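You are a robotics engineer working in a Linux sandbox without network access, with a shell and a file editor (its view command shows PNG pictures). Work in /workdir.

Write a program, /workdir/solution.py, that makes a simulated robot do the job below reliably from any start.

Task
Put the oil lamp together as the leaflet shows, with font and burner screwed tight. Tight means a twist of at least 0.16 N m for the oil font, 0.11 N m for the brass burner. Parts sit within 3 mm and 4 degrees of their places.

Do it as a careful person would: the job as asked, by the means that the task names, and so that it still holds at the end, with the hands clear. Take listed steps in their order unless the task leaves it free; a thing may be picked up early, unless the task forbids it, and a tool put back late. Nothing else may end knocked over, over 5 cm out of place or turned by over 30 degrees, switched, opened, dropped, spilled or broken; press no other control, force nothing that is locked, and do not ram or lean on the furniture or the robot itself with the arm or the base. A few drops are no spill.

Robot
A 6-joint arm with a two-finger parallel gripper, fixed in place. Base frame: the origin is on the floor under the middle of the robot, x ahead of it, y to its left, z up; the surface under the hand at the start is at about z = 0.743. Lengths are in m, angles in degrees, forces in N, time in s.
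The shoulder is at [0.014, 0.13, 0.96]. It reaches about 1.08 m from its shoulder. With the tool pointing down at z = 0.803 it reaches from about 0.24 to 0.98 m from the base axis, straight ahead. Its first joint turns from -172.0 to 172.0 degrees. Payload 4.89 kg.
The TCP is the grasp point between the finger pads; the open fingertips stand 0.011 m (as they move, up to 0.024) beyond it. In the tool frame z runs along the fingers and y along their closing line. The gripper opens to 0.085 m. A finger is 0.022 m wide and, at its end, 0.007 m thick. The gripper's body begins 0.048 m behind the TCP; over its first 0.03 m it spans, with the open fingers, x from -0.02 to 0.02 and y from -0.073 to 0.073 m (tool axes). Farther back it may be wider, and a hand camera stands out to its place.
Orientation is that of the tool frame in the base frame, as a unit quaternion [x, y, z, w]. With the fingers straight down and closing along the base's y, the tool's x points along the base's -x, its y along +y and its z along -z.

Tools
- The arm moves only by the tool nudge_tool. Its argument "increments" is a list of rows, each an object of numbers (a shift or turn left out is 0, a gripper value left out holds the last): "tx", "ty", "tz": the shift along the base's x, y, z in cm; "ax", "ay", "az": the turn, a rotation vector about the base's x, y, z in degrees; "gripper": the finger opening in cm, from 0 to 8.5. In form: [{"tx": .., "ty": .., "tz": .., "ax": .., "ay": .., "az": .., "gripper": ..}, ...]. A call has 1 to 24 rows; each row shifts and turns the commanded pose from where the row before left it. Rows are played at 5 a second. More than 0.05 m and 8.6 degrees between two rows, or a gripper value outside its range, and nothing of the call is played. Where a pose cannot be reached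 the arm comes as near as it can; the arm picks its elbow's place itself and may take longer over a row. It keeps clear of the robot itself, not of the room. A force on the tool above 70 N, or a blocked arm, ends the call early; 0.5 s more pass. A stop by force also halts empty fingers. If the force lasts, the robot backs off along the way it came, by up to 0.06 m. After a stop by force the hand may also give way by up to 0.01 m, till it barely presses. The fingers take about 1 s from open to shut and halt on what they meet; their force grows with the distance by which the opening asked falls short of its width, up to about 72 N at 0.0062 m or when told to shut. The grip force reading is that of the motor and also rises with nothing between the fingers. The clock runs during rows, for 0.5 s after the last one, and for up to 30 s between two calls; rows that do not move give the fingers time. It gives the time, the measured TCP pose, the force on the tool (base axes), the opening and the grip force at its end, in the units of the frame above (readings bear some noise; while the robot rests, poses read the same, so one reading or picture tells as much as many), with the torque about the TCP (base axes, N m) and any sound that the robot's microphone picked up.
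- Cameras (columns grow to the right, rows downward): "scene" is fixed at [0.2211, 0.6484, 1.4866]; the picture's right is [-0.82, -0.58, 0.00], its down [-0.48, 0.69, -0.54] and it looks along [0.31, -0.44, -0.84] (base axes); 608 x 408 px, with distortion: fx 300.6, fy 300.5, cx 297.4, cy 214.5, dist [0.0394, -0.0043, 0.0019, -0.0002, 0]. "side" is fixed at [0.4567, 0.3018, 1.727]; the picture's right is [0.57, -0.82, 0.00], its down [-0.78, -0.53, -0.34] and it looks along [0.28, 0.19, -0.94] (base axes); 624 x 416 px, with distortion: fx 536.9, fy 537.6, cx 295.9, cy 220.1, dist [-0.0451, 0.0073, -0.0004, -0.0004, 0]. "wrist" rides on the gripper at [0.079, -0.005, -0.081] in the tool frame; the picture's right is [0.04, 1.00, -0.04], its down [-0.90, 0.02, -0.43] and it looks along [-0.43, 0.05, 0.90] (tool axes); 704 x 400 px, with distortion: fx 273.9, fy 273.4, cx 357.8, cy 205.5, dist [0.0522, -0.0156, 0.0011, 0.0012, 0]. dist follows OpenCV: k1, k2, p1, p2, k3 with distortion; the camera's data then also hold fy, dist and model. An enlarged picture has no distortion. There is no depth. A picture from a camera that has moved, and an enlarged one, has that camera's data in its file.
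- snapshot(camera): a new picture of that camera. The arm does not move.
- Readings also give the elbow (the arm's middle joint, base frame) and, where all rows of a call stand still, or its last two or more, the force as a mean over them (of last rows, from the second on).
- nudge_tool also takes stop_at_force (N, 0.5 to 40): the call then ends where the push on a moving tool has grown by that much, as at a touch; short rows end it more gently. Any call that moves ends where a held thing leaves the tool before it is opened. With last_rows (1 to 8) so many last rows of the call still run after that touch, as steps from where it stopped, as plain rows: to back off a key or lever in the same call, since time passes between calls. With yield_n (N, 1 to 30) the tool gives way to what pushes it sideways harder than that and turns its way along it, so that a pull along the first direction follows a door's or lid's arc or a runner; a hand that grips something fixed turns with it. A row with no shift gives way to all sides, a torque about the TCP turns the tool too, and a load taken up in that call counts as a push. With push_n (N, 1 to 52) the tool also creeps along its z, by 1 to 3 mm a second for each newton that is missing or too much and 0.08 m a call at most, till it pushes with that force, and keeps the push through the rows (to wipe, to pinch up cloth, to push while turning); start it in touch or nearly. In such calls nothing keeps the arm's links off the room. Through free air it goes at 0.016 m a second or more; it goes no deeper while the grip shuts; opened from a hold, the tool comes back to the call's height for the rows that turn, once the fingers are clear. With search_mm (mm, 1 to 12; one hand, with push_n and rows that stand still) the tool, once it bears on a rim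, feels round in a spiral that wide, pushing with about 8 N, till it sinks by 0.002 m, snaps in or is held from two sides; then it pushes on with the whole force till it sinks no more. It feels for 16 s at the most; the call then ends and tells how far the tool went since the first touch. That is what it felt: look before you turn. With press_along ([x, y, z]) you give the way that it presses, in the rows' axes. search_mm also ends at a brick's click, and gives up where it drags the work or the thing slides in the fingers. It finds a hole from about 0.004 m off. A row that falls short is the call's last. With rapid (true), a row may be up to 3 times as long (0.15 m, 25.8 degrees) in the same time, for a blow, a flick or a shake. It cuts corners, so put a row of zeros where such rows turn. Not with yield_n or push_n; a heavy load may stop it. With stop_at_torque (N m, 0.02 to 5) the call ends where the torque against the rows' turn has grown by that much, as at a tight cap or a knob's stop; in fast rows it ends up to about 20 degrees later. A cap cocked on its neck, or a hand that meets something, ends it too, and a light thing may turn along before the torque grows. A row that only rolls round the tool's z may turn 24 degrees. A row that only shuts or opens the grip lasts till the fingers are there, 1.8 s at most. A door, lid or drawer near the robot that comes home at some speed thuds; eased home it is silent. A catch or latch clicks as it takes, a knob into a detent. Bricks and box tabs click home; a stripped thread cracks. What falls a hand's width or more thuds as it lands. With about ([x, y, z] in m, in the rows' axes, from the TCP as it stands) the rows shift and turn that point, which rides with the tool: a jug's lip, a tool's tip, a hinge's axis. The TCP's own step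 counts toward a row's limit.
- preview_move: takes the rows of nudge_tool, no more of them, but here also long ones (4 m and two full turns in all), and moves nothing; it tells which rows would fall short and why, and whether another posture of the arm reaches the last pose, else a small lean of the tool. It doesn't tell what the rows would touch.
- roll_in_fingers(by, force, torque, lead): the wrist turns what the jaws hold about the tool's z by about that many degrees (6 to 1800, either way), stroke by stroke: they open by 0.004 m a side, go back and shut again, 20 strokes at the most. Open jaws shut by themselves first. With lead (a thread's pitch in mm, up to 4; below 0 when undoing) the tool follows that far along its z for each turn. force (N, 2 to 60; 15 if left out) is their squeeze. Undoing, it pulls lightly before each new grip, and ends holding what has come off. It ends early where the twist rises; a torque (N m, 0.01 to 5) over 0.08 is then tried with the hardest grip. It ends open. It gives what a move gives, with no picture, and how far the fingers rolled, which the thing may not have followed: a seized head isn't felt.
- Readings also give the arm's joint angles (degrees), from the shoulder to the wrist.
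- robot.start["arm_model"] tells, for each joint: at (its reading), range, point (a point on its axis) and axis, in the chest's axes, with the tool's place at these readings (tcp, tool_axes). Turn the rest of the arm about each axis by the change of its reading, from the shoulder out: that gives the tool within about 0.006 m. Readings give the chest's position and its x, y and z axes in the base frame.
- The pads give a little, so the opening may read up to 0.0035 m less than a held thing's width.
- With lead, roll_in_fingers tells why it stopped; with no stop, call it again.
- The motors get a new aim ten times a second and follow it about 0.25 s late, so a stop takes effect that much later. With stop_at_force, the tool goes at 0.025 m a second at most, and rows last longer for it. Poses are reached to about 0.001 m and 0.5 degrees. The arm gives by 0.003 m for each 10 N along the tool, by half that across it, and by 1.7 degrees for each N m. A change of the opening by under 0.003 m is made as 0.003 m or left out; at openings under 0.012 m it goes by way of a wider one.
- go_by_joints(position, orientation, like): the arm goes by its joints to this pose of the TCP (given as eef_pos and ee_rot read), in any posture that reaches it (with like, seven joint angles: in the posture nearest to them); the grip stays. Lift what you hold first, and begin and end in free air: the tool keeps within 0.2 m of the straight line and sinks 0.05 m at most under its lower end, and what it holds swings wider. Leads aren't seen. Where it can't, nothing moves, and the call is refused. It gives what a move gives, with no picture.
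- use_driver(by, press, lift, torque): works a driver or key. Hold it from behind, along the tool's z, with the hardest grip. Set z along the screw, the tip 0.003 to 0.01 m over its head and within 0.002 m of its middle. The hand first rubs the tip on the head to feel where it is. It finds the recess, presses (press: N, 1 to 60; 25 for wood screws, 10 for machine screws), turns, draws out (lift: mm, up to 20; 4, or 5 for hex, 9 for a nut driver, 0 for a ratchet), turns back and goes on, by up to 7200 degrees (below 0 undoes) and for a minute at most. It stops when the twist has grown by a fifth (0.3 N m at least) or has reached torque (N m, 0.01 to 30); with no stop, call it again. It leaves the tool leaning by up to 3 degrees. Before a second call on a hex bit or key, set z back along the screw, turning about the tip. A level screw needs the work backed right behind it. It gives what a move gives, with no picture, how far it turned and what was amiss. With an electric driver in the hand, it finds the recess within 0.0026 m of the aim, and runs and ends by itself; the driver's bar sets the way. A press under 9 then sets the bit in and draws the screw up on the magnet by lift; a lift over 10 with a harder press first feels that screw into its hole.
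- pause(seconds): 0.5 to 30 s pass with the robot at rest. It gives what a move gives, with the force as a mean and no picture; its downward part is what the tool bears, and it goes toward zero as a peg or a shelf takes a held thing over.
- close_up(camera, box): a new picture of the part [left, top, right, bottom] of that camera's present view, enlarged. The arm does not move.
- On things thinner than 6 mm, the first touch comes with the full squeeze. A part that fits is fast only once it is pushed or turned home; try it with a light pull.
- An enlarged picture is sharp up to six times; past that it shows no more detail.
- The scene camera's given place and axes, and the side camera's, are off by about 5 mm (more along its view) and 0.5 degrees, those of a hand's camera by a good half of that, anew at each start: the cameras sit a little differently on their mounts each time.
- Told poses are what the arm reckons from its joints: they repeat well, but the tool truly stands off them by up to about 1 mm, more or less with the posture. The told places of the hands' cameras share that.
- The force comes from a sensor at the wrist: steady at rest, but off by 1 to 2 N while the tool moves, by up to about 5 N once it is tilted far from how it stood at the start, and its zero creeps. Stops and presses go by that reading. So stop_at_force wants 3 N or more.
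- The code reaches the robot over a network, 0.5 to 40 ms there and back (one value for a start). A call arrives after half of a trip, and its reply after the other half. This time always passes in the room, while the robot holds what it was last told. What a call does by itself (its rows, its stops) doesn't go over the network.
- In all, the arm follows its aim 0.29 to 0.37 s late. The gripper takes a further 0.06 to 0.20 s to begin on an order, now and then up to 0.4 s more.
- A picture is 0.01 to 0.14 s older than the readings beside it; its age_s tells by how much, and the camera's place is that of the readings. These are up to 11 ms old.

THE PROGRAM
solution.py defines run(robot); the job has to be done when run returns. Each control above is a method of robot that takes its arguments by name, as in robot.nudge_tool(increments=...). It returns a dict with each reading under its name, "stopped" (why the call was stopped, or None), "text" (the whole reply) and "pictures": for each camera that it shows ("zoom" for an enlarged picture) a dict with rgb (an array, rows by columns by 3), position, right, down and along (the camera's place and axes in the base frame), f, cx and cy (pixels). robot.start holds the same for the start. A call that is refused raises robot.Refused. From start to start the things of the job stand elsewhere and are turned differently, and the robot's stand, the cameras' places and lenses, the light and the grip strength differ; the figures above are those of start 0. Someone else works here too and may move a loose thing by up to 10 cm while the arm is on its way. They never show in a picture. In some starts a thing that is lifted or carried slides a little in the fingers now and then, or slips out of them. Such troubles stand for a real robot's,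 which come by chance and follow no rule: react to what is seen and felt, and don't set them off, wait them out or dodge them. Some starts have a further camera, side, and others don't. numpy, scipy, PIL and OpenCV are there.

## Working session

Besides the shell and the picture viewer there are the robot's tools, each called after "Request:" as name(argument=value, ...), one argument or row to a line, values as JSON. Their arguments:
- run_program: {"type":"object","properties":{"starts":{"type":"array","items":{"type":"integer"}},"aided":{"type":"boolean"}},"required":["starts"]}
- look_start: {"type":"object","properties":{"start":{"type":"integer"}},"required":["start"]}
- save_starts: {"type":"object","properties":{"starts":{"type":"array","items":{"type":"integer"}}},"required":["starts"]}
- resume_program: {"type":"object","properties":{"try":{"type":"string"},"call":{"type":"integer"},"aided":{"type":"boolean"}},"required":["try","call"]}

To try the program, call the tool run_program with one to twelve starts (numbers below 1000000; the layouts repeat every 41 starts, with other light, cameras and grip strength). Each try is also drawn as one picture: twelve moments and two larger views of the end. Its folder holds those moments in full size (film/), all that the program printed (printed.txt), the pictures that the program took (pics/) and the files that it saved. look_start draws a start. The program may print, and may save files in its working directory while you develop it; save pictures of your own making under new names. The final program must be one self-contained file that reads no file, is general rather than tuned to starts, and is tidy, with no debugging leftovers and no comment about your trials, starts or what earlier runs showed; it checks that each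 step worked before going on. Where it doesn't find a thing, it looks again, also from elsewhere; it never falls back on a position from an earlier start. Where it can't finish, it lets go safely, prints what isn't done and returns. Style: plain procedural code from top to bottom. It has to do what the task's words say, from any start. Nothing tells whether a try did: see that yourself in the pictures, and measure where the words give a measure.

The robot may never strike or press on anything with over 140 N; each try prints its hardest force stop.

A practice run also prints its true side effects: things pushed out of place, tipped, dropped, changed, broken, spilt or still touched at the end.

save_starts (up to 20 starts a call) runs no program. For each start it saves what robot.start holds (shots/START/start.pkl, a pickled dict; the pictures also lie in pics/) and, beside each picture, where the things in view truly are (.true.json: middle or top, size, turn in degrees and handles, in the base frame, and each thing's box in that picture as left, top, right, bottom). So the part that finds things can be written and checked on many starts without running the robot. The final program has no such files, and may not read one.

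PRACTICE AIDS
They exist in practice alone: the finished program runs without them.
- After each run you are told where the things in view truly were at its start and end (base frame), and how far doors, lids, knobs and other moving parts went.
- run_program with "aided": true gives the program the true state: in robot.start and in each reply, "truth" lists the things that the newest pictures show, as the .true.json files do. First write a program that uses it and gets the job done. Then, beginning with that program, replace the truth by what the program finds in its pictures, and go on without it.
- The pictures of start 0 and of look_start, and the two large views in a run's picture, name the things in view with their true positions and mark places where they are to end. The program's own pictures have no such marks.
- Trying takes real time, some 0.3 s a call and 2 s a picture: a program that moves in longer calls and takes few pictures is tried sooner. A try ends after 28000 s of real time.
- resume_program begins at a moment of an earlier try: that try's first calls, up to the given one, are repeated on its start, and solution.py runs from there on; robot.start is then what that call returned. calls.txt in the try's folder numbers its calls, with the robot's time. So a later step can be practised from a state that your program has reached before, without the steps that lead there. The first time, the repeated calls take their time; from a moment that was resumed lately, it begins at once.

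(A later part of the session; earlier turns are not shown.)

View /tmp/a.png

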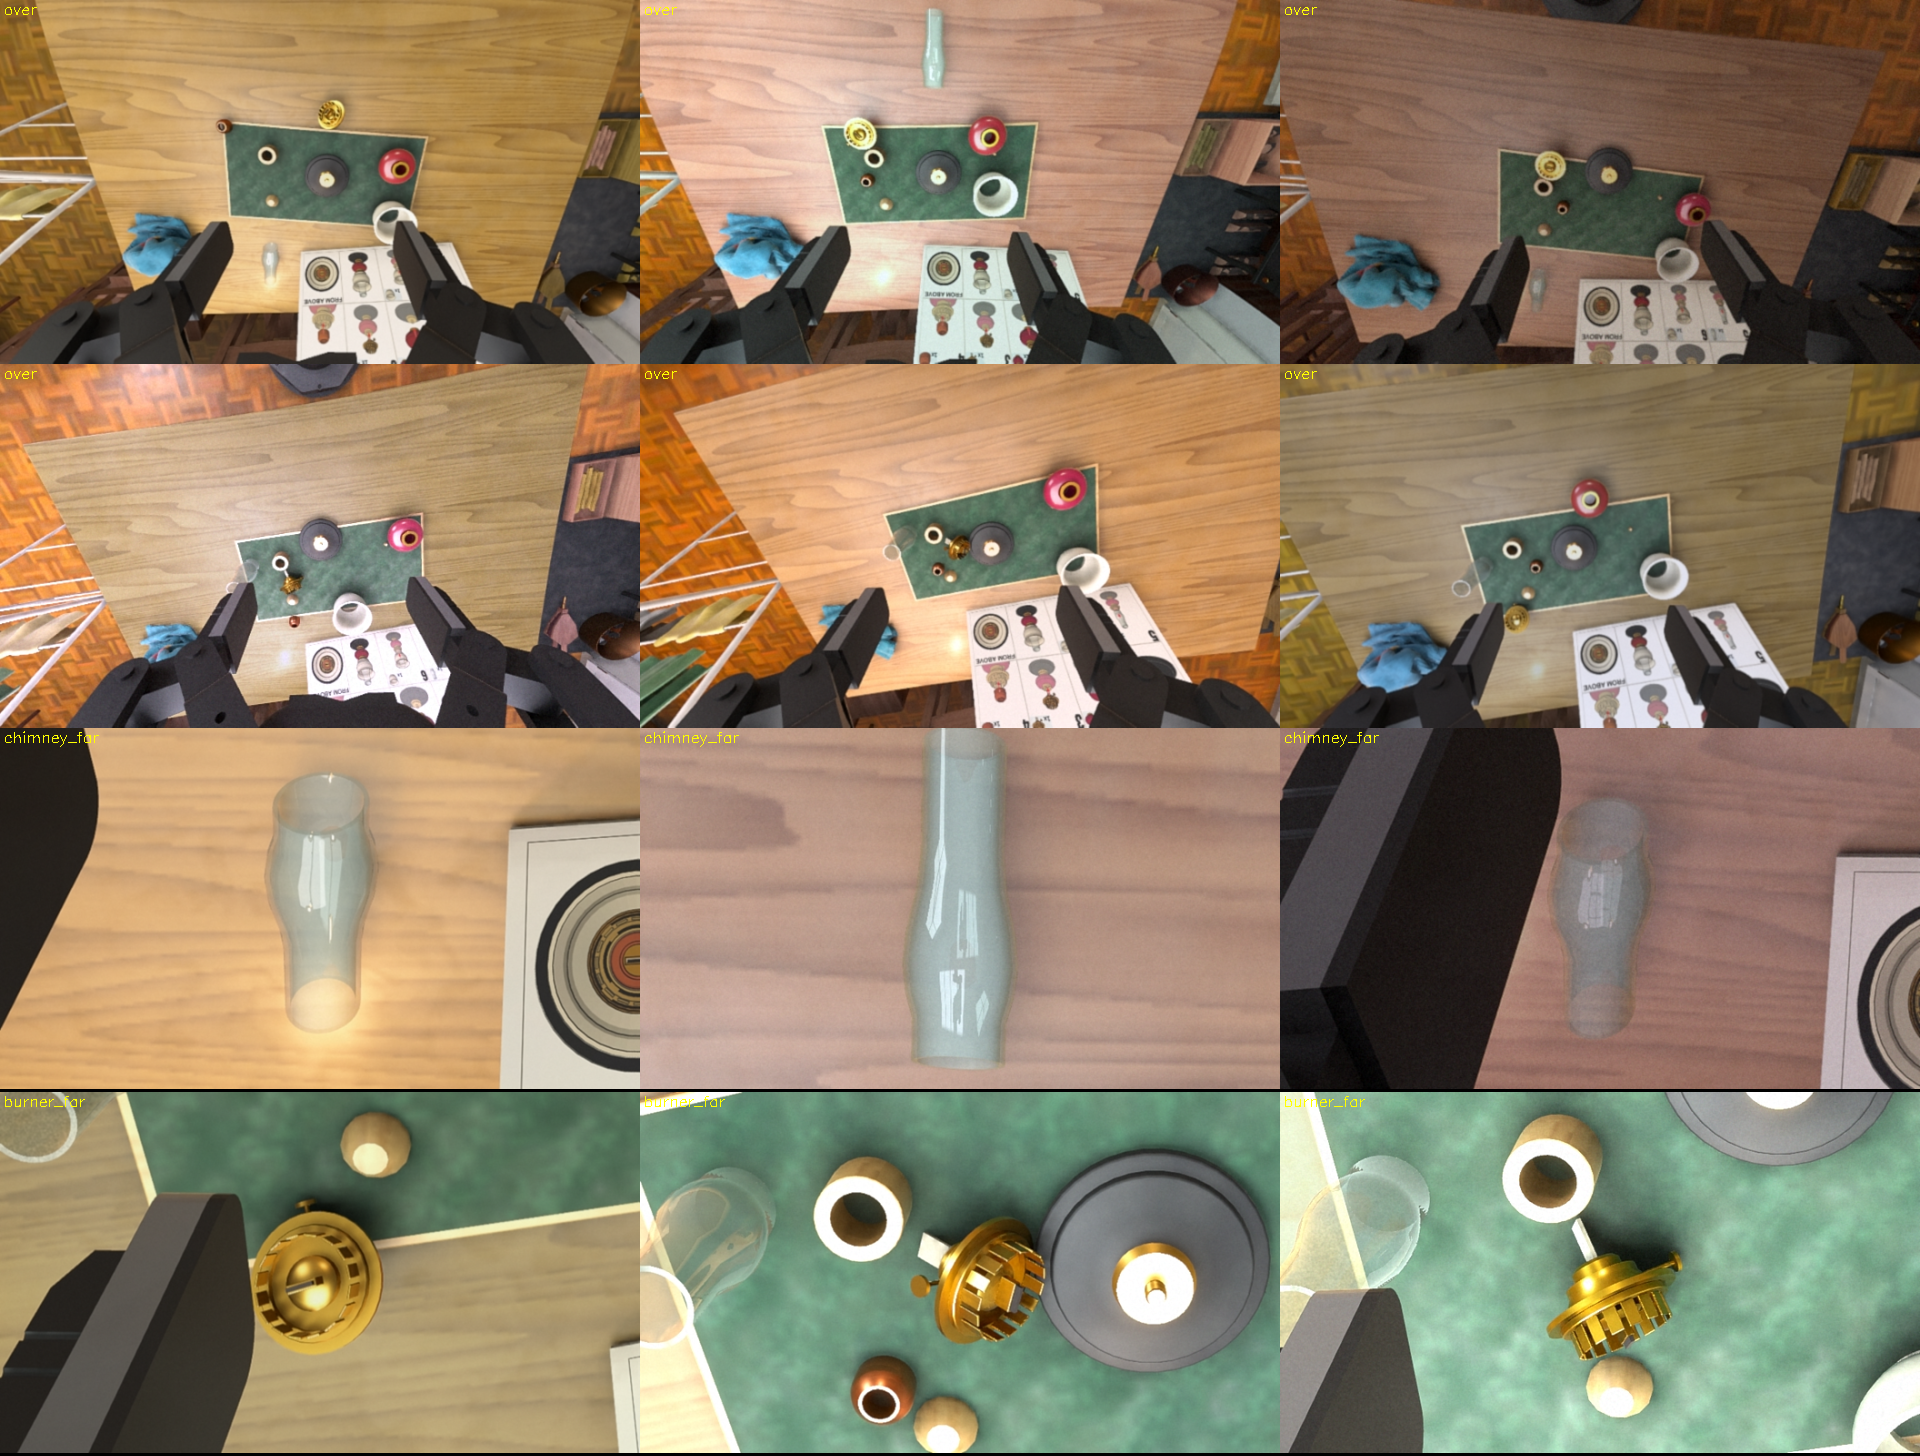

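```bash
mkdir -p /workdir/src; cd /workdir; cat > src/a_head.py <<'E'
"""Put the oil lamp together: foot, font, burner, flame dome, chimney, shade.

Every part is a solid of revolution. Its pose is found by laying its outline over the edges in
pictures from the wrist camera. Grasps and paths are checked against the same shapes.
Poses are 4 x 4 matrices in the base frame, in metres; a part's origin is the middle of its underside.
"""
import itertools
from functools import lru_cache

import cv2
import numpy as np
from scipy.spatial.transform import Rotation

MM = 0.001
UP = np.array([0.0, 0.0, 1.0])

# Half sections (radius, height) in mm at full size: out along the underside, up the outside, down the inside.
SECTIONS = {
    "foot": [(0, 0), (58, 0), (58, 7), (56, 9), (50, 10), (49, 15), (45, 17), (30, 20), (18, 26), (20, 29),
             (16, 32), (18, 37), (4.5, 37), (4.5, 48), (0, 48)],
    "font": [(0, 12), (5, 12), (5, 0), (18, 0), (18, 12), (31, 18), (40, 27), (43, 36), (40, 45), (31, 51),
             (19, 54), (19, 66), (13, 66), (13, 20), (0, 20)],
    "burner": [(0, 22), (10.5, 22), (12.3, 24), (12.3, 30), (18, 30), (18, 34), (23, 42), (33, 42), (33, 45),
               (27.4, 45), (27.4, 49), (24, 49), (24, 61), (22.7, 61), (22.7, 45), (13, 45), (13, 50), (0, 53)],
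    "dome": [(14.5, 0), (16.5, 0), (16.5, 12), (14.5, 19), (10.3, 23), (8.5, 23), (12.5, 18), (14.5, 12)],
    "chimney": [(19, 0), (21.5, 0), (21.5, 16), (24.5, 28), (26, 40), (24.5, 52), (20.5, 70), (18.5, 90), (18, 125),
                (15.5, 125), (16, 90), (18, 70), (22, 52), (23.5, 40), (22, 28), (19, 16)],
    "shade": [(28.5, 0), (32, 0), (32, 8), (40, 18), (46, 34), (46, 46), (44, 62), (51, 76), (48, 76), (41, 62),
              (43, 46), (43, 34), (37, 18), (28.5, 8)],
    "cup": [(13, 0), (21, 0), (21, 33), (13, 33)],
    "post": [(0, 0), (16, 0), (16, 12), (7, 25), (0, 25)],
}
ORDER = ["foot", "font", "burner", "dome", "chimney", "shade"]
FIXTURES = ["cup", "post"]

state = {}
E
cat > src/b_geom.py <<'E'


# ---------------------------------------------------------------- geometry

def unit(v):
    v = np.asarray(v, float)
    return v / (np.linalg.norm(v, axis=-1, keepdims=True) + 1e-12)


def heading(degrees):
    return np.array([np.cos(np.radians(degrees)), np.sin(np.radians(degrees)), 0.0])


def bearing(v):
    return np.degrees(np.arctan2(v[1], v[0]))


def angle(a, b):
    return np.degrees(np.arccos(np.clip(unit(a) @ unit(b), -1, 1)))


def frame(origin, z=UP, x=(0.8, 0.6, 0.01)):
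    """The pose at origin with this z axis, and its x axis as near to x as can be."""
    z = unit(z)
    x = unit(np.asarray(x) - z * (z @ np.asarray(x)))
    pose = np.eye(4)
    pose[:3] = np.column_stack([x, np.cross(z, x), z, origin])
    return pose


def motion(shift=(0, 0, 0), turn=(0, 0, 0)):
    pose = np.eye(4)
    pose[:3, :3] = cv2.Rodrigues(np.radians(np.asarray(turn, float)))[0]
    pose[:3, 3] = shift
    return pose


def shifted(pose, by):
    return motion(by) @ pose


def inverse(pose):
    return np.linalg.inv(pose)


def apply(pose, points):
    return np.asarray(points, float) @ pose[:3, :3].T + pose[:3, 3]


def on_axis(pose, height_mm):
    return pose[:3, 3] + pose[:3, 2] * height_mm * MM * state["scale"]


def tilt(pose):
    return angle(pose[:3, 2], UP)


# ---------------------------------------------------------------- shapes of the parts and of the hand

def revolve(radius, height, azimuth):
    return np.stack(np.broadcast_arrays(radius * np.cos(azimuth), radius * np.sin(azimuth), height), -1)


@lru_cache
def extent(name):
    """Height of a part's middle, and the radius of the ball round it that holds the part, in mm."""
    section = np.array(SECTIONS[name], float)
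    centre = (section[:, 1].min() + section[:, 1].max()) / 2
    return centre, np.hypot(section[:, 0], section[:, 1] - centre).max()


def middle(name, pose):
    return on_axis(pose, extent(name)[0])


@lru_cache
def distance_table(name):
    """Signed distance from the section in mm, on a grid of 0.2 mm that starts 40 mm under the part."""
    solid = np.zeros((1050, 500), np.uint8)
    cv2.fillPoly(solid, [np.round((np.array(SECTIONS[name]) + [0, 40]) * 5).astype(np.int32)], 1)
    return (cv2.distanceTransform(1 - solid, cv2.DIST_L2, 5) - cv2.distanceTransform(solid, cv2.DIST_L2, 5)) / 5


def section_distance(name, points_mm):
    table = distance_table(name)
    row, column = (points_mm[..., 2] + 40) * 5, np.hypot(points_mm[..., 0], points_mm[..., 1]) * 5
    i, j = np.clip(row, 0, table.shape[0] - 1), np.minimum(column, table.shape[1] - 1)
    return table[np.rint(i).astype(int), np.rint(j).astype(int)] + np.hypot(row - i, column - j) / 5


def to_part(pose, points):
    return (points - pose[:3, 3]) @ pose[:3, :3] / (MM * state["scale"])


def from_part(pose, points_mm):
    return apply(pose, points_mm * MM * state["scale"])


@lru_cache
def skin(name, spacing):
    """Samples of the circles at the section's corners, and of the section's sides."""
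    section = np.array(SECTIONS[name], float)
    along = unit(np.roll(section, -1, 0) - section)
    circles, sides = [], []
    for i, (radius, height) in enumerate(section):
        before, after, following = along[i - 1], along[i], section[(i + 1) % len(section)]
        if radius > 0:
            azimuth = np.linspace(0, 2 * np.pi, int(2 * np.pi * radius / spacing) + 2, endpoint=False) + i
            bend = np.degrees(np.arctan2(before[0] * after[1] - before[1] * after[0], before @ after))
            circles.append(np.column_stack([revolve(radius, height, azimuth), revolve(1, 0, azimuth + np.pi / 2),
                                            revolve(before[1], -before[0], azimuth),
                                            revolve(after[1], -after[0], azimuth), np.full(len(azimuth), bend)]))
        count = int(np.linalg.norm(following - section[i]) / spacing + 0.5)
        if abs(after[1]) > 0.05 and radius + following[0] > 0:
            sides += [[*(section[i] + (following - section[i]) * (k + 0.5) / count), *after] for k in range(count)]
    return np.vstack(circles), np.array(sides)


def hidden_by(name, points_mm, eye_mm):
    """Which of the points the part hides from the eye, all in the part's frame."""
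    centre, radius = extent(name)
    rays = unit(eye_mm - points_mm)
    nearest = np.sum(([0, 0, centre] - points_mm) * rays, 1)
    near = np.linalg.norm(points_mm + rays * np.maximum(nearest, 0)[:, None] - [0, 0, centre], axis=1) < radius
    steps = np.maximum(nearest[near, None] + np.arange(-radius, radius, 1.0), 1.0)
    depth = section_distance(name, points_mm[near, None] + rays[near, None] * steps[..., None])
    near[near] = (depth < -0.45).any(1)
    return near


def outline(name, pose, eye, spacing):
    """Points (mm) and tangents, in the part's frame, of the creases and contours that show from the eye."""
    circles, sides = skin(name, spacing)
    eye = to_part(pose, eye)
    sight = eye - circles[:, :3]
    first, second = np.sum(circles[:, 6:9] * sight, 1) > 0, np.sum(circles[:, 9:12] * sight, 1) > 0
    glass = name == "chimney"
    shown = ((first != second) & ((circles[:, 12] > 0) | glass)) | ((abs(circles[:, 12]) > 42) & (first | second | glass))
    points, tangents = [circles[shown, :3]], [circles[shown, 3:6]]
    cosine = (sides[:, 0] - sides[:, 2] / sides[:, 3] * (sides[:, 1] - eye[2])) / (np.hypot(*eye[:2]) + 1e-9)
    grazed = sides[abs(cosine) < 1]
    for sign in (-1, 1):
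        azimuth = np.arctan2(eye[1], eye[0]) + sign * np.arccos(cosine[abs(cosine) < 1])
        points.append(revolve(grazed[:, 0], grazed[:, 1], azimuth))
        tangents.append(revolve(grazed[:, 2], grazed[:, 3], azimuth))
    points, tangents = np.vstack(points), np.vstack(tangents)
    seen = np.full(len(points), True) if glass else ~hidden_by(name, points, eye)
    return points[seen], tangents[seen]


def fingertip(width):
    """How far the fingertips stand beyond the TCP at this opening."""
    return np.sqrt(0.0572 ** 2 - (width / 2 - 0.0055) ** 2) - 0.0326


def hand_blocks(width):
    """The hand as blocks of 2 x 2 x 2 corners in the tool frame. The first six are pads, finger backs and knuckles."""
    y, tip = width / 2 / MM, fingertip(width) / MM
    fingers = [(11, (y, y + 7, tip), (y, y + 7, tip - 38)),
               (8, (y + 7, y + 13, tip - 7), (y + 7, y + 14, tip - 38)),
               (18, (y + 3, y + 16, tip - 39), (y + 1, y + 34, tip - 47)),
               (19, (y + 1, y + 34, tip - 47), (8, 73, -78))]
    body = [((-20, 20), (-25, 25, -48), (-42, 42, -78)),
            ((-58, 40), (-42, 42, -83), (-42, 42, -140)),
            ((62, 108), (-24, 20, -76), (-24, 20, -115))]
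    blocks = [((-x, x), *[(side * a, side * b, z) for a, b, z in ends]) for x, *ends in fingers for side in (-1, 1)]
    return np.array([[[[(x, y, z) for x in xs] for y in ys] for *ys, z in ends] for xs, *ends in blocks + body]) * MM


@lru_cache
def hand_points(width_mm):
    """Points over the hand's surface, closest together on the fingers."""
    points = []
    for index, block in enumerate(hand_blocks(width_mm * MM)):
        counts = [int(np.linalg.norm(np.diff(block, axis=k), axis=-1).max() / (0.006 if index < 4 else 0.014)) + 2
                  for k in range(3)]
        grid = np.array(list(itertools.product(*[np.linspace(0, 1, n) for n in counts])))
        grid = grid[((grid == 0) | (grid == 1)).any(1)]
        weights = np.stack([1 - grid, grid], -1)
        points.append(np.einsum("ni,nj,nk,ijkc->nc", weights[:, 0], weights[:, 1], weights[:, 2], block))
    return np.vstack(points)
E
cat > src/c_arm.py <<'E'


# ---------------------------------------------------------------- the arm

def read_arm(start):
    """Link lengths from the arm model, and the wrist camera's told place on the hand."""
    model = start["arm_model"]
    point, axis = np.array(model["point"]), np.array(model["axis"])
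    state["shoulder"] = point[0] + start["chest position"]
    state["upper"] = np.linalg.norm(np.cross(point[3] - point[1], axis[1]))
    state["fore"] = np.linalg.norm(np.cross(point[4] - point[3], axis[1]))
    state["aside"] = (point[5] - point[0]) @ axis[1]
    state["link"] = abs((point[6] - point[5]) @ axis[5])
    state["hand"] = (np.array(model["tcp"]) - point[5]) @ axis[6]
    note(start)
    state["lens"] = start["pictures"]["wrist"]
    state["mount"] = inverse(state["tool"]) @ camera_pose(state["lens"])
    state["aim"] = state["tool"]


def wrist_axes(position, z):
    """The wrist's centre, the normal of the arm's plane and the direction of the wrist link."""
    wrist = position - z * state["hand"]
    out = wrist - state["shoulder"]
    normal = heading(bearing(out) - np.degrees(np.arcsin(min(1, state["aside"] / np.hypot(*out[:2])))) + 90)
    return wrist, normal, unit(np.cross(z, normal))


def roll_of(tool):
    """The angle of the last joint at this tool pose."""
    link = wrist_axes(tool[:3, 3], tool[:3, 2])[2]
    return np.degrees(np.arctan2(tool[:3, 1] @ link, -tool[:3, 0] @ link))


def tool_pose(position, z, roll):
    z = unit(z)
    return frame(position, z, -wrist_axes(position, z)[2]) @ motion(turn=(0, 0, roll))


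def arm_points(tool, spare=0.006):
    """Points along the wrist and forearm, or None where the pose is out of easy reach."""
    wrist, normal, link = wrist_axes(tool[:3, 3], tool[:3, 2])
    knuckle = wrist - link * state["link"]
    end = knuckle - normal * state["aside"]
    out = end - state["shoulder"]
    span, upper, fore = np.linalg.norm(out), state["upper"], state["fore"]
    if span > upper + fore - spare or out @ np.cross(normal, UP) < 0.2 or abs(tool[:3, 2] @ normal) > 0.93:
        return None
    along = (span ** 2 + upper ** 2 - fore ** 2) / (2 * span)
    elbow = state["shoulder"] + unit(out) * along + np.cross(unit(out), normal) * np.sqrt(upper ** 2 - along ** 2)
    forearm = np.linspace(end, elbow, 8)
    hand = apply(tool, [(0.09, 0, -0.1), (0, 0, -0.1), (0, 0, 0)])
    if np.linalg.norm(hand[:, None] - forearm, axis=-1).min() < 0.13:
        return None
    return np.vstack([wrist + tool[:3, 2] * 0.06, np.linspace(wrist, knuckle, 3), (knuckle + end) / 2, forearm])


def note(reply):
    state["tool"] = np.eye(4)
    state["tool"][:3] = np.column_stack([Rotation.from_quat(reply["ee_rot"]).as_matrix(), reply["eef_pos"]])
    state["width"] = reply["width"]
    return reply


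def row(start, end):
    shift = (end[:3, 3] - start[:3, 3]) * 100
    turn = Rotation.from_matrix(end[:3, :3] @ start[:3, :3].T).as_rotvec(degrees=True)
    return dict(zip(("tx", "ty", "tz", "ax", "ay", "az"), map(float, [*shift, *turn])))


def between(start, end, step=0.04, turn=7.5):
    """Tool poses from start to end on a straight line, with the last joint kept inside its range."""
    rolls = roll_of(start), roll_of(end)
    count = 1
    while True:
        poses = [tool_pose(start[:3, 3] * (1 - t) + end[:3, 3] * t, start[:3, 2] * (1 - t) + end[:3, 2] * t,
                           rolls[0] * (1 - t) + rolls[1] * t) for t in np.linspace(0, 1, count + 1)]
        rows = np.array([list(row(a, b).values()) for a, b in zip(poses, poses[1:])])
        excess = max(np.linalg.norm(rows[:, :3], axis=1).max() / 100 / step, np.linalg.norm(rows[:, 3:], axis=1).max() / turn)
        if excess <= 1:
            return poses[1:]
        count = max(count + 1, int(count * excess))
E
cat > src/d_cam.py <<'E'


# ---------------------------------------------------------------- pictures

def camera_pose(picture):
    return frame(picture["position"], picture["along"], picture["right"])


def make_view(picture, on_hand=True):
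    """A picture without distortion, with what is needed to project into it."""
    rgb = np.ascontiguousarray(picture["rgb"], np.uint8)
    lens = np.array([[picture["f"], 0, picture["cx"]], [0, picture.get("fy", picture["f"]), picture["cy"]], [0, 0, 1]])
    free = np.full(rgb.shape[:2], 255, np.uint8)
    if "dist" in picture:
        rgb, free = (cv2.undistort(image, lens, np.array(picture["dist"], float)) for image in (rgb, free))
    free = cv2.erode(free, np.ones((7, 7)), borderValue=0)
    view = {"rgb": rgb, "lens": lens, "told": camera_pose(picture), "on_hand": on_hand, "tool": state["tool"]}
    if on_hand:
        margin = int(lens[0, 0] * (0.02 if state["calibrated"] else 0.08))
        for block in hand_blocks(state["width"])[:9]:
            hull = cv2.convexHull(project(view, apply(state["tool"], block.reshape(8, 3))).astype(np.int32))
            cv2.fillConvexPoly(free, hull, 0)
            cv2.polylines(free, [hull], True, 0, margin)
    view["free"] = free == 255
    return view


def camera_of(view):
    return view["told"] @ motion(*state["mount_error"].reshape(2, 3)) if view["on_hand"] else view["told"]


def project(view, points):
    camera = camera_of(view)
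    local = (points - camera[:3, 3]) @ camera[:3, :3]
    return local[..., :2] / np.maximum(local[..., 2:], 0.01) * view["lens"].diagonal()[:2] + view["lens"][:2, 2]


def pixel_size(view, point):
    camera = camera_of(view)
    return (point - camera[:3, 3]) @ camera[:3, 2] / view["lens"][0, 0]


def in_sight(view, pixels):
    rows, columns = view["free"].shape
    return view["free"][np.clip(pixels[..., 1], 0, rows - 1).astype(int), np.clip(pixels[..., 0], 0, columns - 1).astype(int)]


def sample(image, pixels):
    return cv2.remap(image, pixels.astype(np.float32), None, cv2.INTER_LINEAR, borderMode=cv2.BORDER_REPLICATE)


def snapshot(camera="wrist"):
    return make_view(state["robot"].snapshot(camera=camera)["pictures"][camera], camera == "wrist")


def close_up(points, margin):
    """An enlarged wrist picture that holds these points, with a margin round them."""
    lens = state["lens"]
    local = apply(inverse(state["tool"] @ state["mount"] @ motion(*state["mount_error"].reshape(2, 3))), points)
    depth = np.maximum(local[:, 2:], 0.03)
    pixels = local[:, :2] / depth * lens["f"] + [lens["cx"], lens["cy"]]
    size = np.array(lens["rgb"].shape[1::-1])
    pad = margin * lens["f"] / depth.mean()
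    low = np.clip(pixels.min(0) - pad, 0, size - 40)
    high = np.clip(pixels.max(0) + pad, low + 40, size)
    reply = state["robot"].close_up(camera="wrist", box=[int(v) for v in (*low, *high)])
    return make_view(reply["pictures"]["zoom"])


def viewpoint(point, distance, azimuth, elevation):
    """The tool pose from which the wrist camera looks at the point in this direction."""
    sight = heading(azimuth) * np.cos(np.radians(elevation)) - UP * np.sin(np.radians(elevation))
    return frame(point - sight * distance, sight, heading(azimuth + 90)) @ inverse(state["mount"])
E
cat > dev/e5.py <<'E'

import pickle
def play(poses, rest=2, **kw):
    chain=[state['aim']]+poses+[poses[-1]]*rest
    rows=[row(a,b) for a,b in zip(chain,chain[1:])]
    for i in range(0,len(rows),24):
        r=note(state['robot'].nudge_tool(increments=rows[i:i+24],**kw))
        if r['stopped'] or 'out of reach' in r['text']: print(r['text'])
    state['aim']=poses[-1]
    print('err',np.round(list(row(state['aim'],state['tool']).values()),2),'roll',round(roll_of(state['tool']),1),r['joint angles'])
def go(t): play(between(state['aim'],t))
def run(robot):
    state.update(robot=robot,scale=1,mount_error=np.zeros(6),calibrated=False); read_arm(robot.start)
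    T={t['name'].split()[-1]:t for t in robot.start['truth']}
    out=dict(T=T,state={k:v for k,v in state.items() if k!='robot'},survey=[],start=robot.start)
    side=make_view(robot.start['pictures']['side'],False)
    g=np.stack(np.meshgrid(np.arange(0,1.2,.005),np.arange(0,1.1,.005),[0.75]),-1)[:,:,0]
    c=sample(side['rgb'],project(side,g)).astype(float); m=((c[...,1]>1.12*c[...,0])&(c[...,1]>0.97*c[...,2])&in_sight(side,project(side,g))).astype('u1')
    n,lab,st,_=cv2.connectedComponentsWithStats(cv2.morphologyEx(m,cv2.MORPH_CLOSE,np.ones((9,9)))); k=1+st[1:,4].argmax()
    rect=cv2.minAreaRect(g[lab==k][:,:2].astype('f4')); print(rect); C=np.array([*rect[0],0.75]); b=bearing(C)
    go(shifted(state['aim'],UP*(1.08-state['aim'][2,3])))
    for lat,fw,d,az,el in [(0,-0.03,0.55,0,70),(0.08,0.05,0.42,-45,60),(0.1,-0.05,0.38,0,72),(-0.1,-0.05,0.38,0,72),(-0.08,0.05,0.42,45,60)]:
        t=viewpoint(C+heading(b+90)*lat+heading(b)*fw,d,b+az,el)
        while arm_points(t,0.02) is None: t=shifted(t,-heading(bearing(t[:3,3]))*0.01); print('pull')
        go(t); out['survey'].append(snapshot())
    if CLOSE:
      for n in ORDER:
        P=np.array(T[n]['centre']); b=bearing(P); out[n]=[]
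        vs=[(0.24,-45,60),(0.24,0,78),(0.26,45,48)]
        if n=='foot': vs=[(0.2,-100,64),(0.2,0,64),(0.2,100,64),(0.3,170,70),(0.24,0,85),(0.27,20,45)]
        for d,az,el in vs:
            t=viewpoint(P,d+(0.04 if n in('chimney','shade') else 0),b+az,el)
            while arm_points(t,0.02) is None: t=shifted(t,-heading(bearing(t[:3,3]))*0.01)
            go(shifted(state['aim'],UP*max(0,0.93-state['aim'][2,3]))); go(shifted(t,UP*max(0,0.93-t[2,3]))); go(t)
            out[n].append(close_up(P[None],extent(n)[1]*MM+0.008))
    pickle.dump(out,open('data.pkl','wb'))
E
(cat src/[a-d]_*.py; echo CLOSE=1; cat dev/e5.py) > solution.py
```

```text
(no output)
```

Request:
run_program(
  starts=[1,5,28],
  aided=true,
)

```text
start 1: the program ran to its end; ended at 139 s after 96 calls; force stops 0; side effects: none; picture: runs/009_start1/film.png
truly, at the start (base frame, m): lamp foot middle [0.506, 0.551, 0.777], turned 156.0 degrees; copper flame dome middle [0.65, 0.536, 0.765], turned 13.0 degrees; glass chimney middle [0.744, 0.557, 0.816], turned -51.0 degrees; tulip shade middle [0.481, 0.727, 0.792], turned 50.0 degrees; oil font middle [0.357, 0.698, 0.787], turned -120.0 degrees; brass burner middle [0.646, 0.407, 0.785], turned -73.0 degrees
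truly, at the end (base frame, m): lamp foot middle [0.506, 0.551, 0.777], turned 156.0 degrees; copper flame dome middle [0.65, 0.536, 0.765], turned 13.0 degrees; glass chimney middle [0.744, 0.557, 0.816], turned -51.0 degrees; tulip shade middle [0.481, 0.727, 0.792], turned 50.0 degrees; oil font middle [0.357, 0.698, 0.787], turned -120.0 degrees; brass burner middle [0.646, 0.407, 0.785], turned -73.0 degrees; lamp parts board middle [0.564, 0.599, 0.766], turned -40.0 degrees; oil lamp leaflet middle [0.651, 0.929, 0.878], turned -37.0 degrees
0, 97.6, 128.1, 80.0, -59.8]
err [-0.04 -0.26 -0.04  0.4   0.05 -1.5 ] roll 42.6 [34.7, 41.4, 0.0, 64.3, 104.8, 91.7, 42.6]
err [-0.07 -0.23 -0.05  0.4   0.05 -1.38] roll 42.5 [34.7, 43.2, 0.0, 67.3, 109.7, 91.7, 42.6]
err [-0.07 -0.24 -0.03  0.4   0.05 -1.38] roll 42.5 [34.7, 41.3, 0.0, 64.3, 104.8, 91.7, 42.6]
err [-0.11 -0.26 -0.02 -0.27 -0.07 -1.47] roll -3.4 [33.4, 60.3, 0.0, 26.9, 69.9, 93.9, -3.4]
err [-0.09 -0.22 -0.02 -0.27 -0.07 -1.47] roll -3.4 [33.4, 60.3, 0.0, 32.0, 75.0, 93.9, -3.4]
err [-0.07 -0.25 -0.07 -0.27 -0.07 -1.47] roll -3.5 [33.4, 60.3, 0.0, 26.8, 69.9, 93.9, -3.4]
err [-0.09 -0.22 -0.02  0.06  0.5  -1.45] roll -57.0 [24.1, 33.0, 0.0, 81.9, 122.8, 80.1, -57.0]
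err [-0.08 -0.19 -0.03  0.14  0.58 -1.44] roll -57.0 [24.1, 35.4, 0.0, 84.1, 127.4, 80.2, -57.0]
err [-0.11 -0.17 -0.07  0.14  0.58 -1.44] roll -57.0 [24.2, 33.0, 0.0, 81.8, 122.9, 80.2, -57.0]
err [-0.13 -0.2  -0.02  0.18  0.   -1.45] roll 43.9 [33.4, 53.0, 0.0, 36.7, 88.6, 91.8, 44.1]
err [-0.13 -0.2  -0.03  0.18  0.   -1.45] roll 43.9 [33.4, 53.0, 0.0, 36.7, 88.7, 91.8, 44.0]
err [-0.13 -0.2  -0.03  0.18  0.   -1.45] roll 43.9 [33.4, 53.0, 0.0, 36.7, 88.7, 91.8, 44.0]
err [-0.11 -0.13 -0.04 -0.22  0.   -1.58] roll -3.6 [30.5, 55.0, 0.0, 28.9, 66.7, 93.8, -3.5]
err [-0.11 -0.12 -0.04 -0.23 -0.02 -1.73] roll -3.5 [30.5, 55.0, 0.0, 28.9, 66.7, 93.8, -3.5]
err [-0.11 -0.12 -0.04 -0.23 -0.02 -1.73] roll -3.5 [30.5, 55.0, 0.0, 28.9, 66.7, 93.8, -3.5]
err [-0.08 -0.15 -0.01 -0.11  0.38 -1.32] roll -57.3 [21.4, 40.3, 0.0, 62.9, 111.3, 80.4, -57.2]
err [-0.08 -0.15 -0.02 -0.12  0.39 -1.39] roll -57.2 [21.4, 40.3, 0.0, 62.9, 111.2, 80.4, -57.2]
err [-0.08 -0.15 -0.02 -0.12  0.39 -1.39] roll -57.2 [21.4, 40.3, 0.0, 62.9, 111.2, 80.4, -57.2]
err [-0.16 -0.08 -0.13  0.09 -0.06 -1.52] roll 45.0 [54.0, 45.7, 0.0, 53.7, 98.3, 91.9, 44.9]
err [-0.14 -0.08 -0.13  0.09 -0.05 -1.4 ] roll 44.9 [54.0, 45.7, 0.0, 53.7, 98.3, 91.9, 44.9]
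err [-0.14 -0.08 -0.13  0.09 -0.05 -1.4 ] roll 44.9 [54.0, 45.7, 0.0, 53.7, 98.3, 91.9, 44.9]
err [-0.15 -0.11 -0.14 -0.2  -0.16 -1.73] roll -2.4 [51.2, 56.7, 0.0, 29.4, 68.7, 93.5, -2.3]
err [-0.16 -0.1  -0.15 -0.23 -0.25 -1.3 ] roll -2.7 [51.3, 56.7, 0.0, 29.4, 68.7, 93.7, -2.7]
err [-0.16 -0.1  -0.15 -0.23 -0.25 -1.3 ] roll -2.7 [51.3, 56.7, 0.0, 29.4, 68.7, 93.7, -2.8]
err [-0.12 -0.03 -0.14 -0.17  0.72 -1.3 ] roll -57.1 [41.3, 35.3, 0.0, 75.0, 118.2, 80.2, -57.0]
err [-0.12 -0.02 -0.15 -0.24  0.63 -1.31] roll -57.0 [41.3, 35.4, 0.0, 75.0, 118.2, 80.2, -57.0]

start 5: the program ran to its end; ended at 141 s after 96 calls; force stops 0; side effects: none; picture: runs/009_start5/film.png
truly, at the start (base frame, m): lamp foot middle [0.581, 0.442, 0.769], turned -51.0 degrees; copper flame dome middle [0.587, 0.316, 0.757], turned -37.0 degrees; glass chimney middle [0.785, 0.43, 0.805], turned 113.0 degrees; tulip shade middle [0.674, 0.549, 0.782], turned 49.0 degrees; oil font middle [0.453, 0.52, 0.778], turned 171.0 degrees; brass burner middle [0.683, 0.218, 0.776], turned 121.0 degrees
truly, at the end (base frame, m): lamp foot middle [0.581, 0.442, 0.769], turned -51.0 degrees; copper flame dome middle [0.587, 0.316, 0.757], turned -37.0 degrees; glass chimney middle [0.785, 0.43, 0.805], turned 113.0 degrees; tulip shade middle [0.674, 0.549, 0.782], turned 49.0 degrees; oil font middle [0.453, 0.52, 0.778], turned 171.0 degrees; brass burner middle [0.683, 0.218, 0.776], turned 121.0 degrees; lamp parts board middle [0.605, 0.448, 0.758], turned -43.0 degrees; oil lamp leaflet middle [0.678, 0.791, 0.872], turned -40.0 degrees; small blue t-shirt middle [1.034, 0.34, 0.771], its own corners (two of the hem, then the upper outer ends) [[1.098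, 0.293, 0.74], [1.037, 0.333, 0.74], [1.059, 0.447, 0.74], [1.028, 0.246, 0.74]], the middle of its top edge [0.984, 0.41, 0.744], 21% lying open
6, 128.3, 79.4, -59.9]
err [-0.04 -0.28  0.    0.14 -0.25  0.23] roll 42.4 [20.1, 17.1, 0.0, 102.5, 119.2, 91.2, 42.4]
err [-0.04 -0.29  0.03  0.14 -0.25  0.23] roll 42.4 [20.2, 20.4, 0.0, 105.5, 125.5, 91.2, 42.3]
err [-0.06 -0.28  0.05  0.14 -0.25  0.23] roll 42.4 [20.2, 17.0, 0.0, 102.5, 119.1, 91.2, 42.3]
err [-0.1  -0.27  0.01  0.02  0.12  0.04] roll -3.3 [18.9, 30.0, 0.0, 80.6, 93.0, 94.1, -3.2]
err [-0.09 -0.27 -0.03  0.01  0.11 -0.07] roll -3.2 [18.9, 32.1, 0.0, 83.4, 98.0, 94.1, -3.2]
err [-0.05 -0.26 -0.01  0.01  0.11 -0.07] roll -3.2 [18.9, 30.0, 0.0, 80.6, 93.1, 94.1, -3.2]
err [-0.13 -0.3   0.08 -0.1   0.04  0.07] roll -60.8 [6.1, 11.6, 0.0, 112.4, 129.9, 79.4, -60.7]
err [-0.11 -0.29 -0.02 -0.1   0.04  0.07] roll -60.8 [6.1, 15.4, 0.0, 115.2, 136.4, 79.5, -60.7]
err [-0.13 -0.29  0.04 -0.1   0.04  0.07] roll -60.8 [6.1, 11.6, 0.0, 112.4, 129.9, 79.5, -60.7]
err [-0.14 -0.38 -0.02  0.07  0.01  0.28] roll 45.6 [23.8, 44.2, 0.0, 53.7, 97.2, 91.0, 45.6]
err [-0.14 -0.38 -0.02  0.07  0.01  0.28] roll 45.6 [23.8, 44.2, 0.0, 53.7, 97.2, 91.0, 45.6]
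err [-0.14 -0.38 -0.02  0.07  0.01  0.28] roll 45.6 [23.8, 44.2, 0.0, 53.7, 97.2, 91.0, 45.6]
err [-0.12 -0.32 -0.1   0.07  0.14 -0.04] roll -1.4 [21.2, 55.7, 0.0, 28.6, 66.7, 93.6, -1.4]
err [-0.11 -0.31 -0.09  0.1   0.03 -0.04] roll -1.4 [21.2, 55.7, 0.0, 28.6, 66.7, 93.6, -1.4]
err [-0.11 -0.31 -0.09  0.1   0.03 -0.04] roll -1.4 [21.2, 55.7, 0.0, 28.6, 66.7, 93.6, -1.4]
err [-0.03 -0.34 -0.03 -0.22 -0.07  0.14] roll -55.9 [11.4, 36.1, 0.0, 70.6, 113.6, 80.0, -55.9]
err [-0.03 -0.35 -0.04 -0.21 -0.06  0.05] roll -55.8 [11.4, 36.1, 0.0, 70.6, 113.6, 80.0, -55.9]
err [-0.03 -0.35 -0.03 -0.21 -0.06  0.05] roll -55.8 [11.4, 36.1, 0.0, 70.6, 113.6, 80.0, -55.9]
err [-0.06 -0.41 -0.05  0.06  0.01 -0.09] roll 46.5 [34.8, 41.9, 0.0, 61.2, 102.3, 91.0, 46.4]
err [-0.07 -0.41 -0.05  0.06  0.02  0.02] roll 46.4 [34.8, 41.9, 0.0, 61.2, 102.3, 91.0, 46.4]
err [-0.07 -0.41 -0.05  0.06  0.02  0.02] roll 46.4 [34.8, 41.9, 0.0, 61.2, 102.3, 91.0, 46.4]
err [-0.05 -0.35 -0.04  0.34  0.09  0.11] roll -1.1 [32.2, 58.0, 0.0, 27.6, 68.1, 93.2, -1.0]
err [-0.06 -0.35 -0.05  0.32  0.08  0.  ] roll -1.0 [32.2, 58.0, 0.0, 27.6, 68.1, 93.2, -1.0]
err [-0.06 -0.35 -0.05  0.32  0.08  0.  ] roll -1.0 [32.2, 58.0, 0.0, 27.6, 68.1, 93.2, -1.0]
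err [-0.06 -0.39 -0.05 -0.03  0.1   0.09] roll -55.7 [22.0, 34.3, 0.0, 77.2, 118.3, 79.9, -55.7]
err [-0.07 -0.38 -0.05 -0.03  0.1   0.09] roll -55.7 [22.0, 34.3, 0.0, 77.1, 118.3, 79.9, -55.6]

start 28: the program ran to its end; ended at 144 s after 97 calls; force stops 0; side effects: none; picture: runs/009_start28/film.png
truly, at the start (base frame, m): lamp foot middle [0.66, 0.376, 0.77], turned 88.0 degrees; copper flame dome middle [0.916, 0.424, 0.755], turned 177.0 degrees; glass chimney middle [0.813, 0.244, 0.808], turned 77.0 degrees; tulip shade middle [0.789, 0.534, 0.784], turned 31.0 degrees; oil font middle [0.546, 0.547, 0.779], turned -51.0 degrees; brass burner middle [0.793, 0.354, 0.766], turned -175.0 degrees
truly, at the end (base frame, m): lamp foot middle [0.66, 0.376, 0.77], turned 88.0 degrees; copper flame dome middle [0.916, 0.424, 0.755], turned 177.0 degrees; glass chimney middle [0.813, 0.244, 0.808], turned 77.0 degrees; tulip shade middle [0.789, 0.534, 0.784], turned 31.0 degrees; oil font middle [0.546, 0.547, 0.779], turned -51.0 degrees; brass burner middle [0.793, 0.354, 0.766], turned -175.0 degrees; lamp parts board middle [0.724, 0.449, 0.759], turned -54.0 degrees; oil lamp leaflet middle [0.915, 0.712, 0.872], turned -50.0 degrees
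 75.5, -66.0]
err [-0.22 -0.37  0.   -0.4   0.31  3.13] roll 35.6 [20.6, 63.2, 0.0, 24.7, 91.0, 93.9, 35.5]
err [-0.21 -0.35  0.03 -0.29  0.29  3.13] roll 35.5 [20.6, 63.5, 0.0, 30.7, 97.2, 93.8, 35.5]
err [-0.22 -0.36  0.03 -0.29  0.29  3.13] roll 35.5 [20.6, 63.2, 0.0, 24.6, 90.9, 93.8, 35.5]
err [-0.24 -0.3   0.    0.66  0.07  3.27] roll -11.8 [18.1, 61.1, 0.0, 25.5, 74.0, 92.3, -11.9]
err [-0.28 -0.29  0.03  0.61  0.3   3.26] roll -11.8 [18.1, 61.3, 0.0, 30.9, 79.3, 92.3, -11.9]
err [-0.26 -0.29 -0.03  0.61  0.3   3.26] roll -11.8 [18.1, 61.5, 0.0, 24.9, 73.4, 92.3, -11.9]
err [-0.28 -0.27  0.04 -0.54 -1.04  2.77] roll -62.6 [10.8, 54.7, 0.0, 44.1, 108.5, 76.2, -62.7]
err [-0.27 -0.28  0.05 -0.54 -1.04  2.77] roll -62.7 [10.8, 56.2, 0.0, 47.2, 113.1, 76.2, -62.7]
err [-0.25 -0.27 -0.01 -0.54 -1.04  2.77] roll -62.7 [10.8, 54.8, 0.0, 44.0, 108.5, 76.2, -62.7]
err [-0.26 -0.3   0.1  -0.56  0.15  3.24] roll 35.3 [12.3, 36.3, 0.0, 67.5, 107.1, 94.0, 35.3]
err [-0.26 -0.3   0.09 -0.56  0.15  3.24] roll 35.3 [12.3, 36.3, 0.0, 67.5, 107.1, 94.0, 35.3]
err [-0.26 -0.3   0.09 -0.56  0.15  3.24] roll 35.3 [12.3, 36.3, 0.0, 67.5, 107.1, 94.0, 35.2]
err [-0.34 -0.31  0.01  0.65  0.01  2.98] roll -12.3 [9.2, 53.0, 0.0, 33.5, 73.8, 92.4, -12.4]
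err [-0.33 -0.31  0.01  0.65  0.01  2.98] roll -12.3 [9.2, 52.9, 0.0, 33.5, 73.8, 92.4, -12.4]
err [-0.33 -0.31  0.01  0.65  0.01  2.98] roll -12.3 [9.2, 53.0, 0.0, 33.5, 73.8, 92.4, -12.4]
err [-0.34 -0.3   0.02 -0.69 -1.18  3.13] roll -69.3 [-3.5, 26.5, 0.0, 86.0, 120.8, 75.2, -69.4]
err [-0.34 -0.29  0.01 -0.69 -1.18  3.13] roll -69.3 [-3.5, 26.5, 0.0, 86.0, 120.8, 75.2, -69.3]
err [-0.34 -0.29  0.02 -0.69 -1.18  3.13] roll -69.3 [-3.5, 26.5, 0.0, 86.0, 120.8, 75.2, -69.3]
err [-0.38 -0.25  0.09 -0.38  0.04  3.33] roll 37.0 [31.5, 56.4, 0.0, 35.0, 94.5, 94.0, 37.1]
err [-0.37 -0.26  0.09 -0.38  0.04  3.33] roll 37.0 [31.5, 56.4, 0.0, 35.0, 94.6, 94.0, 37.0]
err [-0.37 -0.26  0.09 -0.38  0.04  3.33] roll 37.0 [31.5, 56.4, 0.0, 35.0, 94.6, 94.0, 37.0]
err [-0.37 -0.29  0.01  0.63  0.47  3.19] roll -11.3 [27.9, 55.9, 0.0, 31.4, 74.3, 92.2, -11.4]
err [-0.37 -0.28  0.    0.63  0.47  3.19] roll -11.3 [27.9, 55.9, 0.0, 31.4, 74.4, 92.2, -11.3]
err [-0.37 -0.28  0.    0.63  0.47  3.19] roll -11.3 [27.9, 55.9, 0.0, 31.4, 74.4, 92.2, -11.3]
err [-0.42 -0.31  0.13 -0.28 -1.24  2.88] roll -64.8 [18.1, 42.2, 0.0, 64.1, 115.5, 75.8, -64.9]
err [-0.42 -0.31  0.12 -0.27 -1.08  2.9 ] roll -64.8 [18.1, 42.2, 0.0, 64.0, 115.5, 75.8, -64.8]
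```

```bash
cd /workdir/runs; ls -d 009*; head -20 009_start1/printed.txt
```

```text
009_start1
009_start28
009_start5
((0.5670492053031921, 0.5974589586257935), (0.24583083391189575, 0.4852597713470459), 50.1944465637207)
err [-0.05 -0.05  0.   -0.    0.   -0.  ] roll 2.8 [3.0, -0.3, 0.0, 99.5, 99.2, 89.8, 2.9]
err [ 0.02 -0.   -0.02  0.03  0.16  0.05] roll -6.4 [39.1, 23.9, 0.0, 55.0, 69.6, 93.3, -6.5]
err [-0.01 -0.05 -0.06 -0.21  0.    0.  ] roll 52.7 [53.3, 39.7, 0.0, 52.2, 90.4, 91.9, 52.7]
err [ 0.03 -0.03 -0.   -0.15 -0.05 -0.13] roll 2.3 [47.8, 34.1, 0.0, 62.2, 84.6, 92.2, 2.3]
err [ 0.01 -0.05 -0.03 -0.15 -0.05 -0.13] roll -13.3 [31.9, 31.9, 0.0, 65.8, 87.2, 95.2, -13.3]
err [ 0.04 -0.04 -0.   -0.    0.01 -0.24] roll -64.1 [26.3, 34.8, 0.0, 61.2, 98.3, 90.6, -64.0]
err [ 0.03 -0.04 -0.01 -0.    0.01 -0.24] roll -64.1 [26.3, 34.8, 0.0, 61.2, 98.3, 90.6, -64.0]
err [ 0.04 -0.04 -0.09  0.24  0.18 -0.13] roll 93.5 [40.0, 33.7, 0.0, 77.1, 108.8, 86.1, 93.5]
err [ 0.03 -0.04 -0.11  0.13 -0.02 -0.13] roll 93.6 [40.1, 37.3, 0.0, 81.2, 116.5, 86.4, 93.5]
err [-0.   -0.01 -0.1   0.13 -0.02 -0.13] roll 93.6 [40.1, 33.7, 0.0, 77.3, 109.0, 86.4, 93.5]
err [ 0.03 -0.05 -0.09  0.18 -0.15 -0.28] roll -5.7 [40.6, 32.7, 0.0, 78.6, 108.3, 92.7, -5.8]
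err [ 0.05 -0.06 -0.05  0.03 -0.09 -0.28] roll -5.7 [40.6, 36.4, 0.0, 82.3, 115.6, 92.6, -5.7]
err [ 0.06 -0.05 -0.08  0.03 -0.09 -0.28] roll -5.7 [40.5, 32.8, 0.0, 78.3, 107.9, 92.7, -5.7]
err [ 0.06  0.03 -0.12 -0.05 -0.06 -0.09] roll -106.7 [39.9, 32.7, 0.0, 80.3, 116.2, 92.7, -106.7]
err [ 0.04  0.03 -0.07 -0.05 -0.06 -0.09] roll -106.6 [39.9, 36.5, 0.0, 84.1, 123.8, 92.7, -106.6]
err [ 0.04  0.02 -0.08 -0.05 -0.06 -0.09] roll -106.7 [39.9, 32.7, 0.0, 80.3, 116.2, 92.7, -106.6]
err [-0.09 -0.02 -0.13  0.11  0.31 -1.62] roll -175.3 [39.6, 32.5, 0.0, 77.7, 119.6, 88.1, -175.2]
err [-0.09 -0.02 -0.13  0.11  0.31 -1.62] roll -175.3 [39.6, 32.5, 0.0, 77.7, 119.6, 88.1, -175.2]
err [-0.09 -0.02 -0.13  0.11  0.31 -1.62] roll -175.3 [39.6, 32.5, 0.0, 77.7, 119.6, 88.1, -175.2]
```

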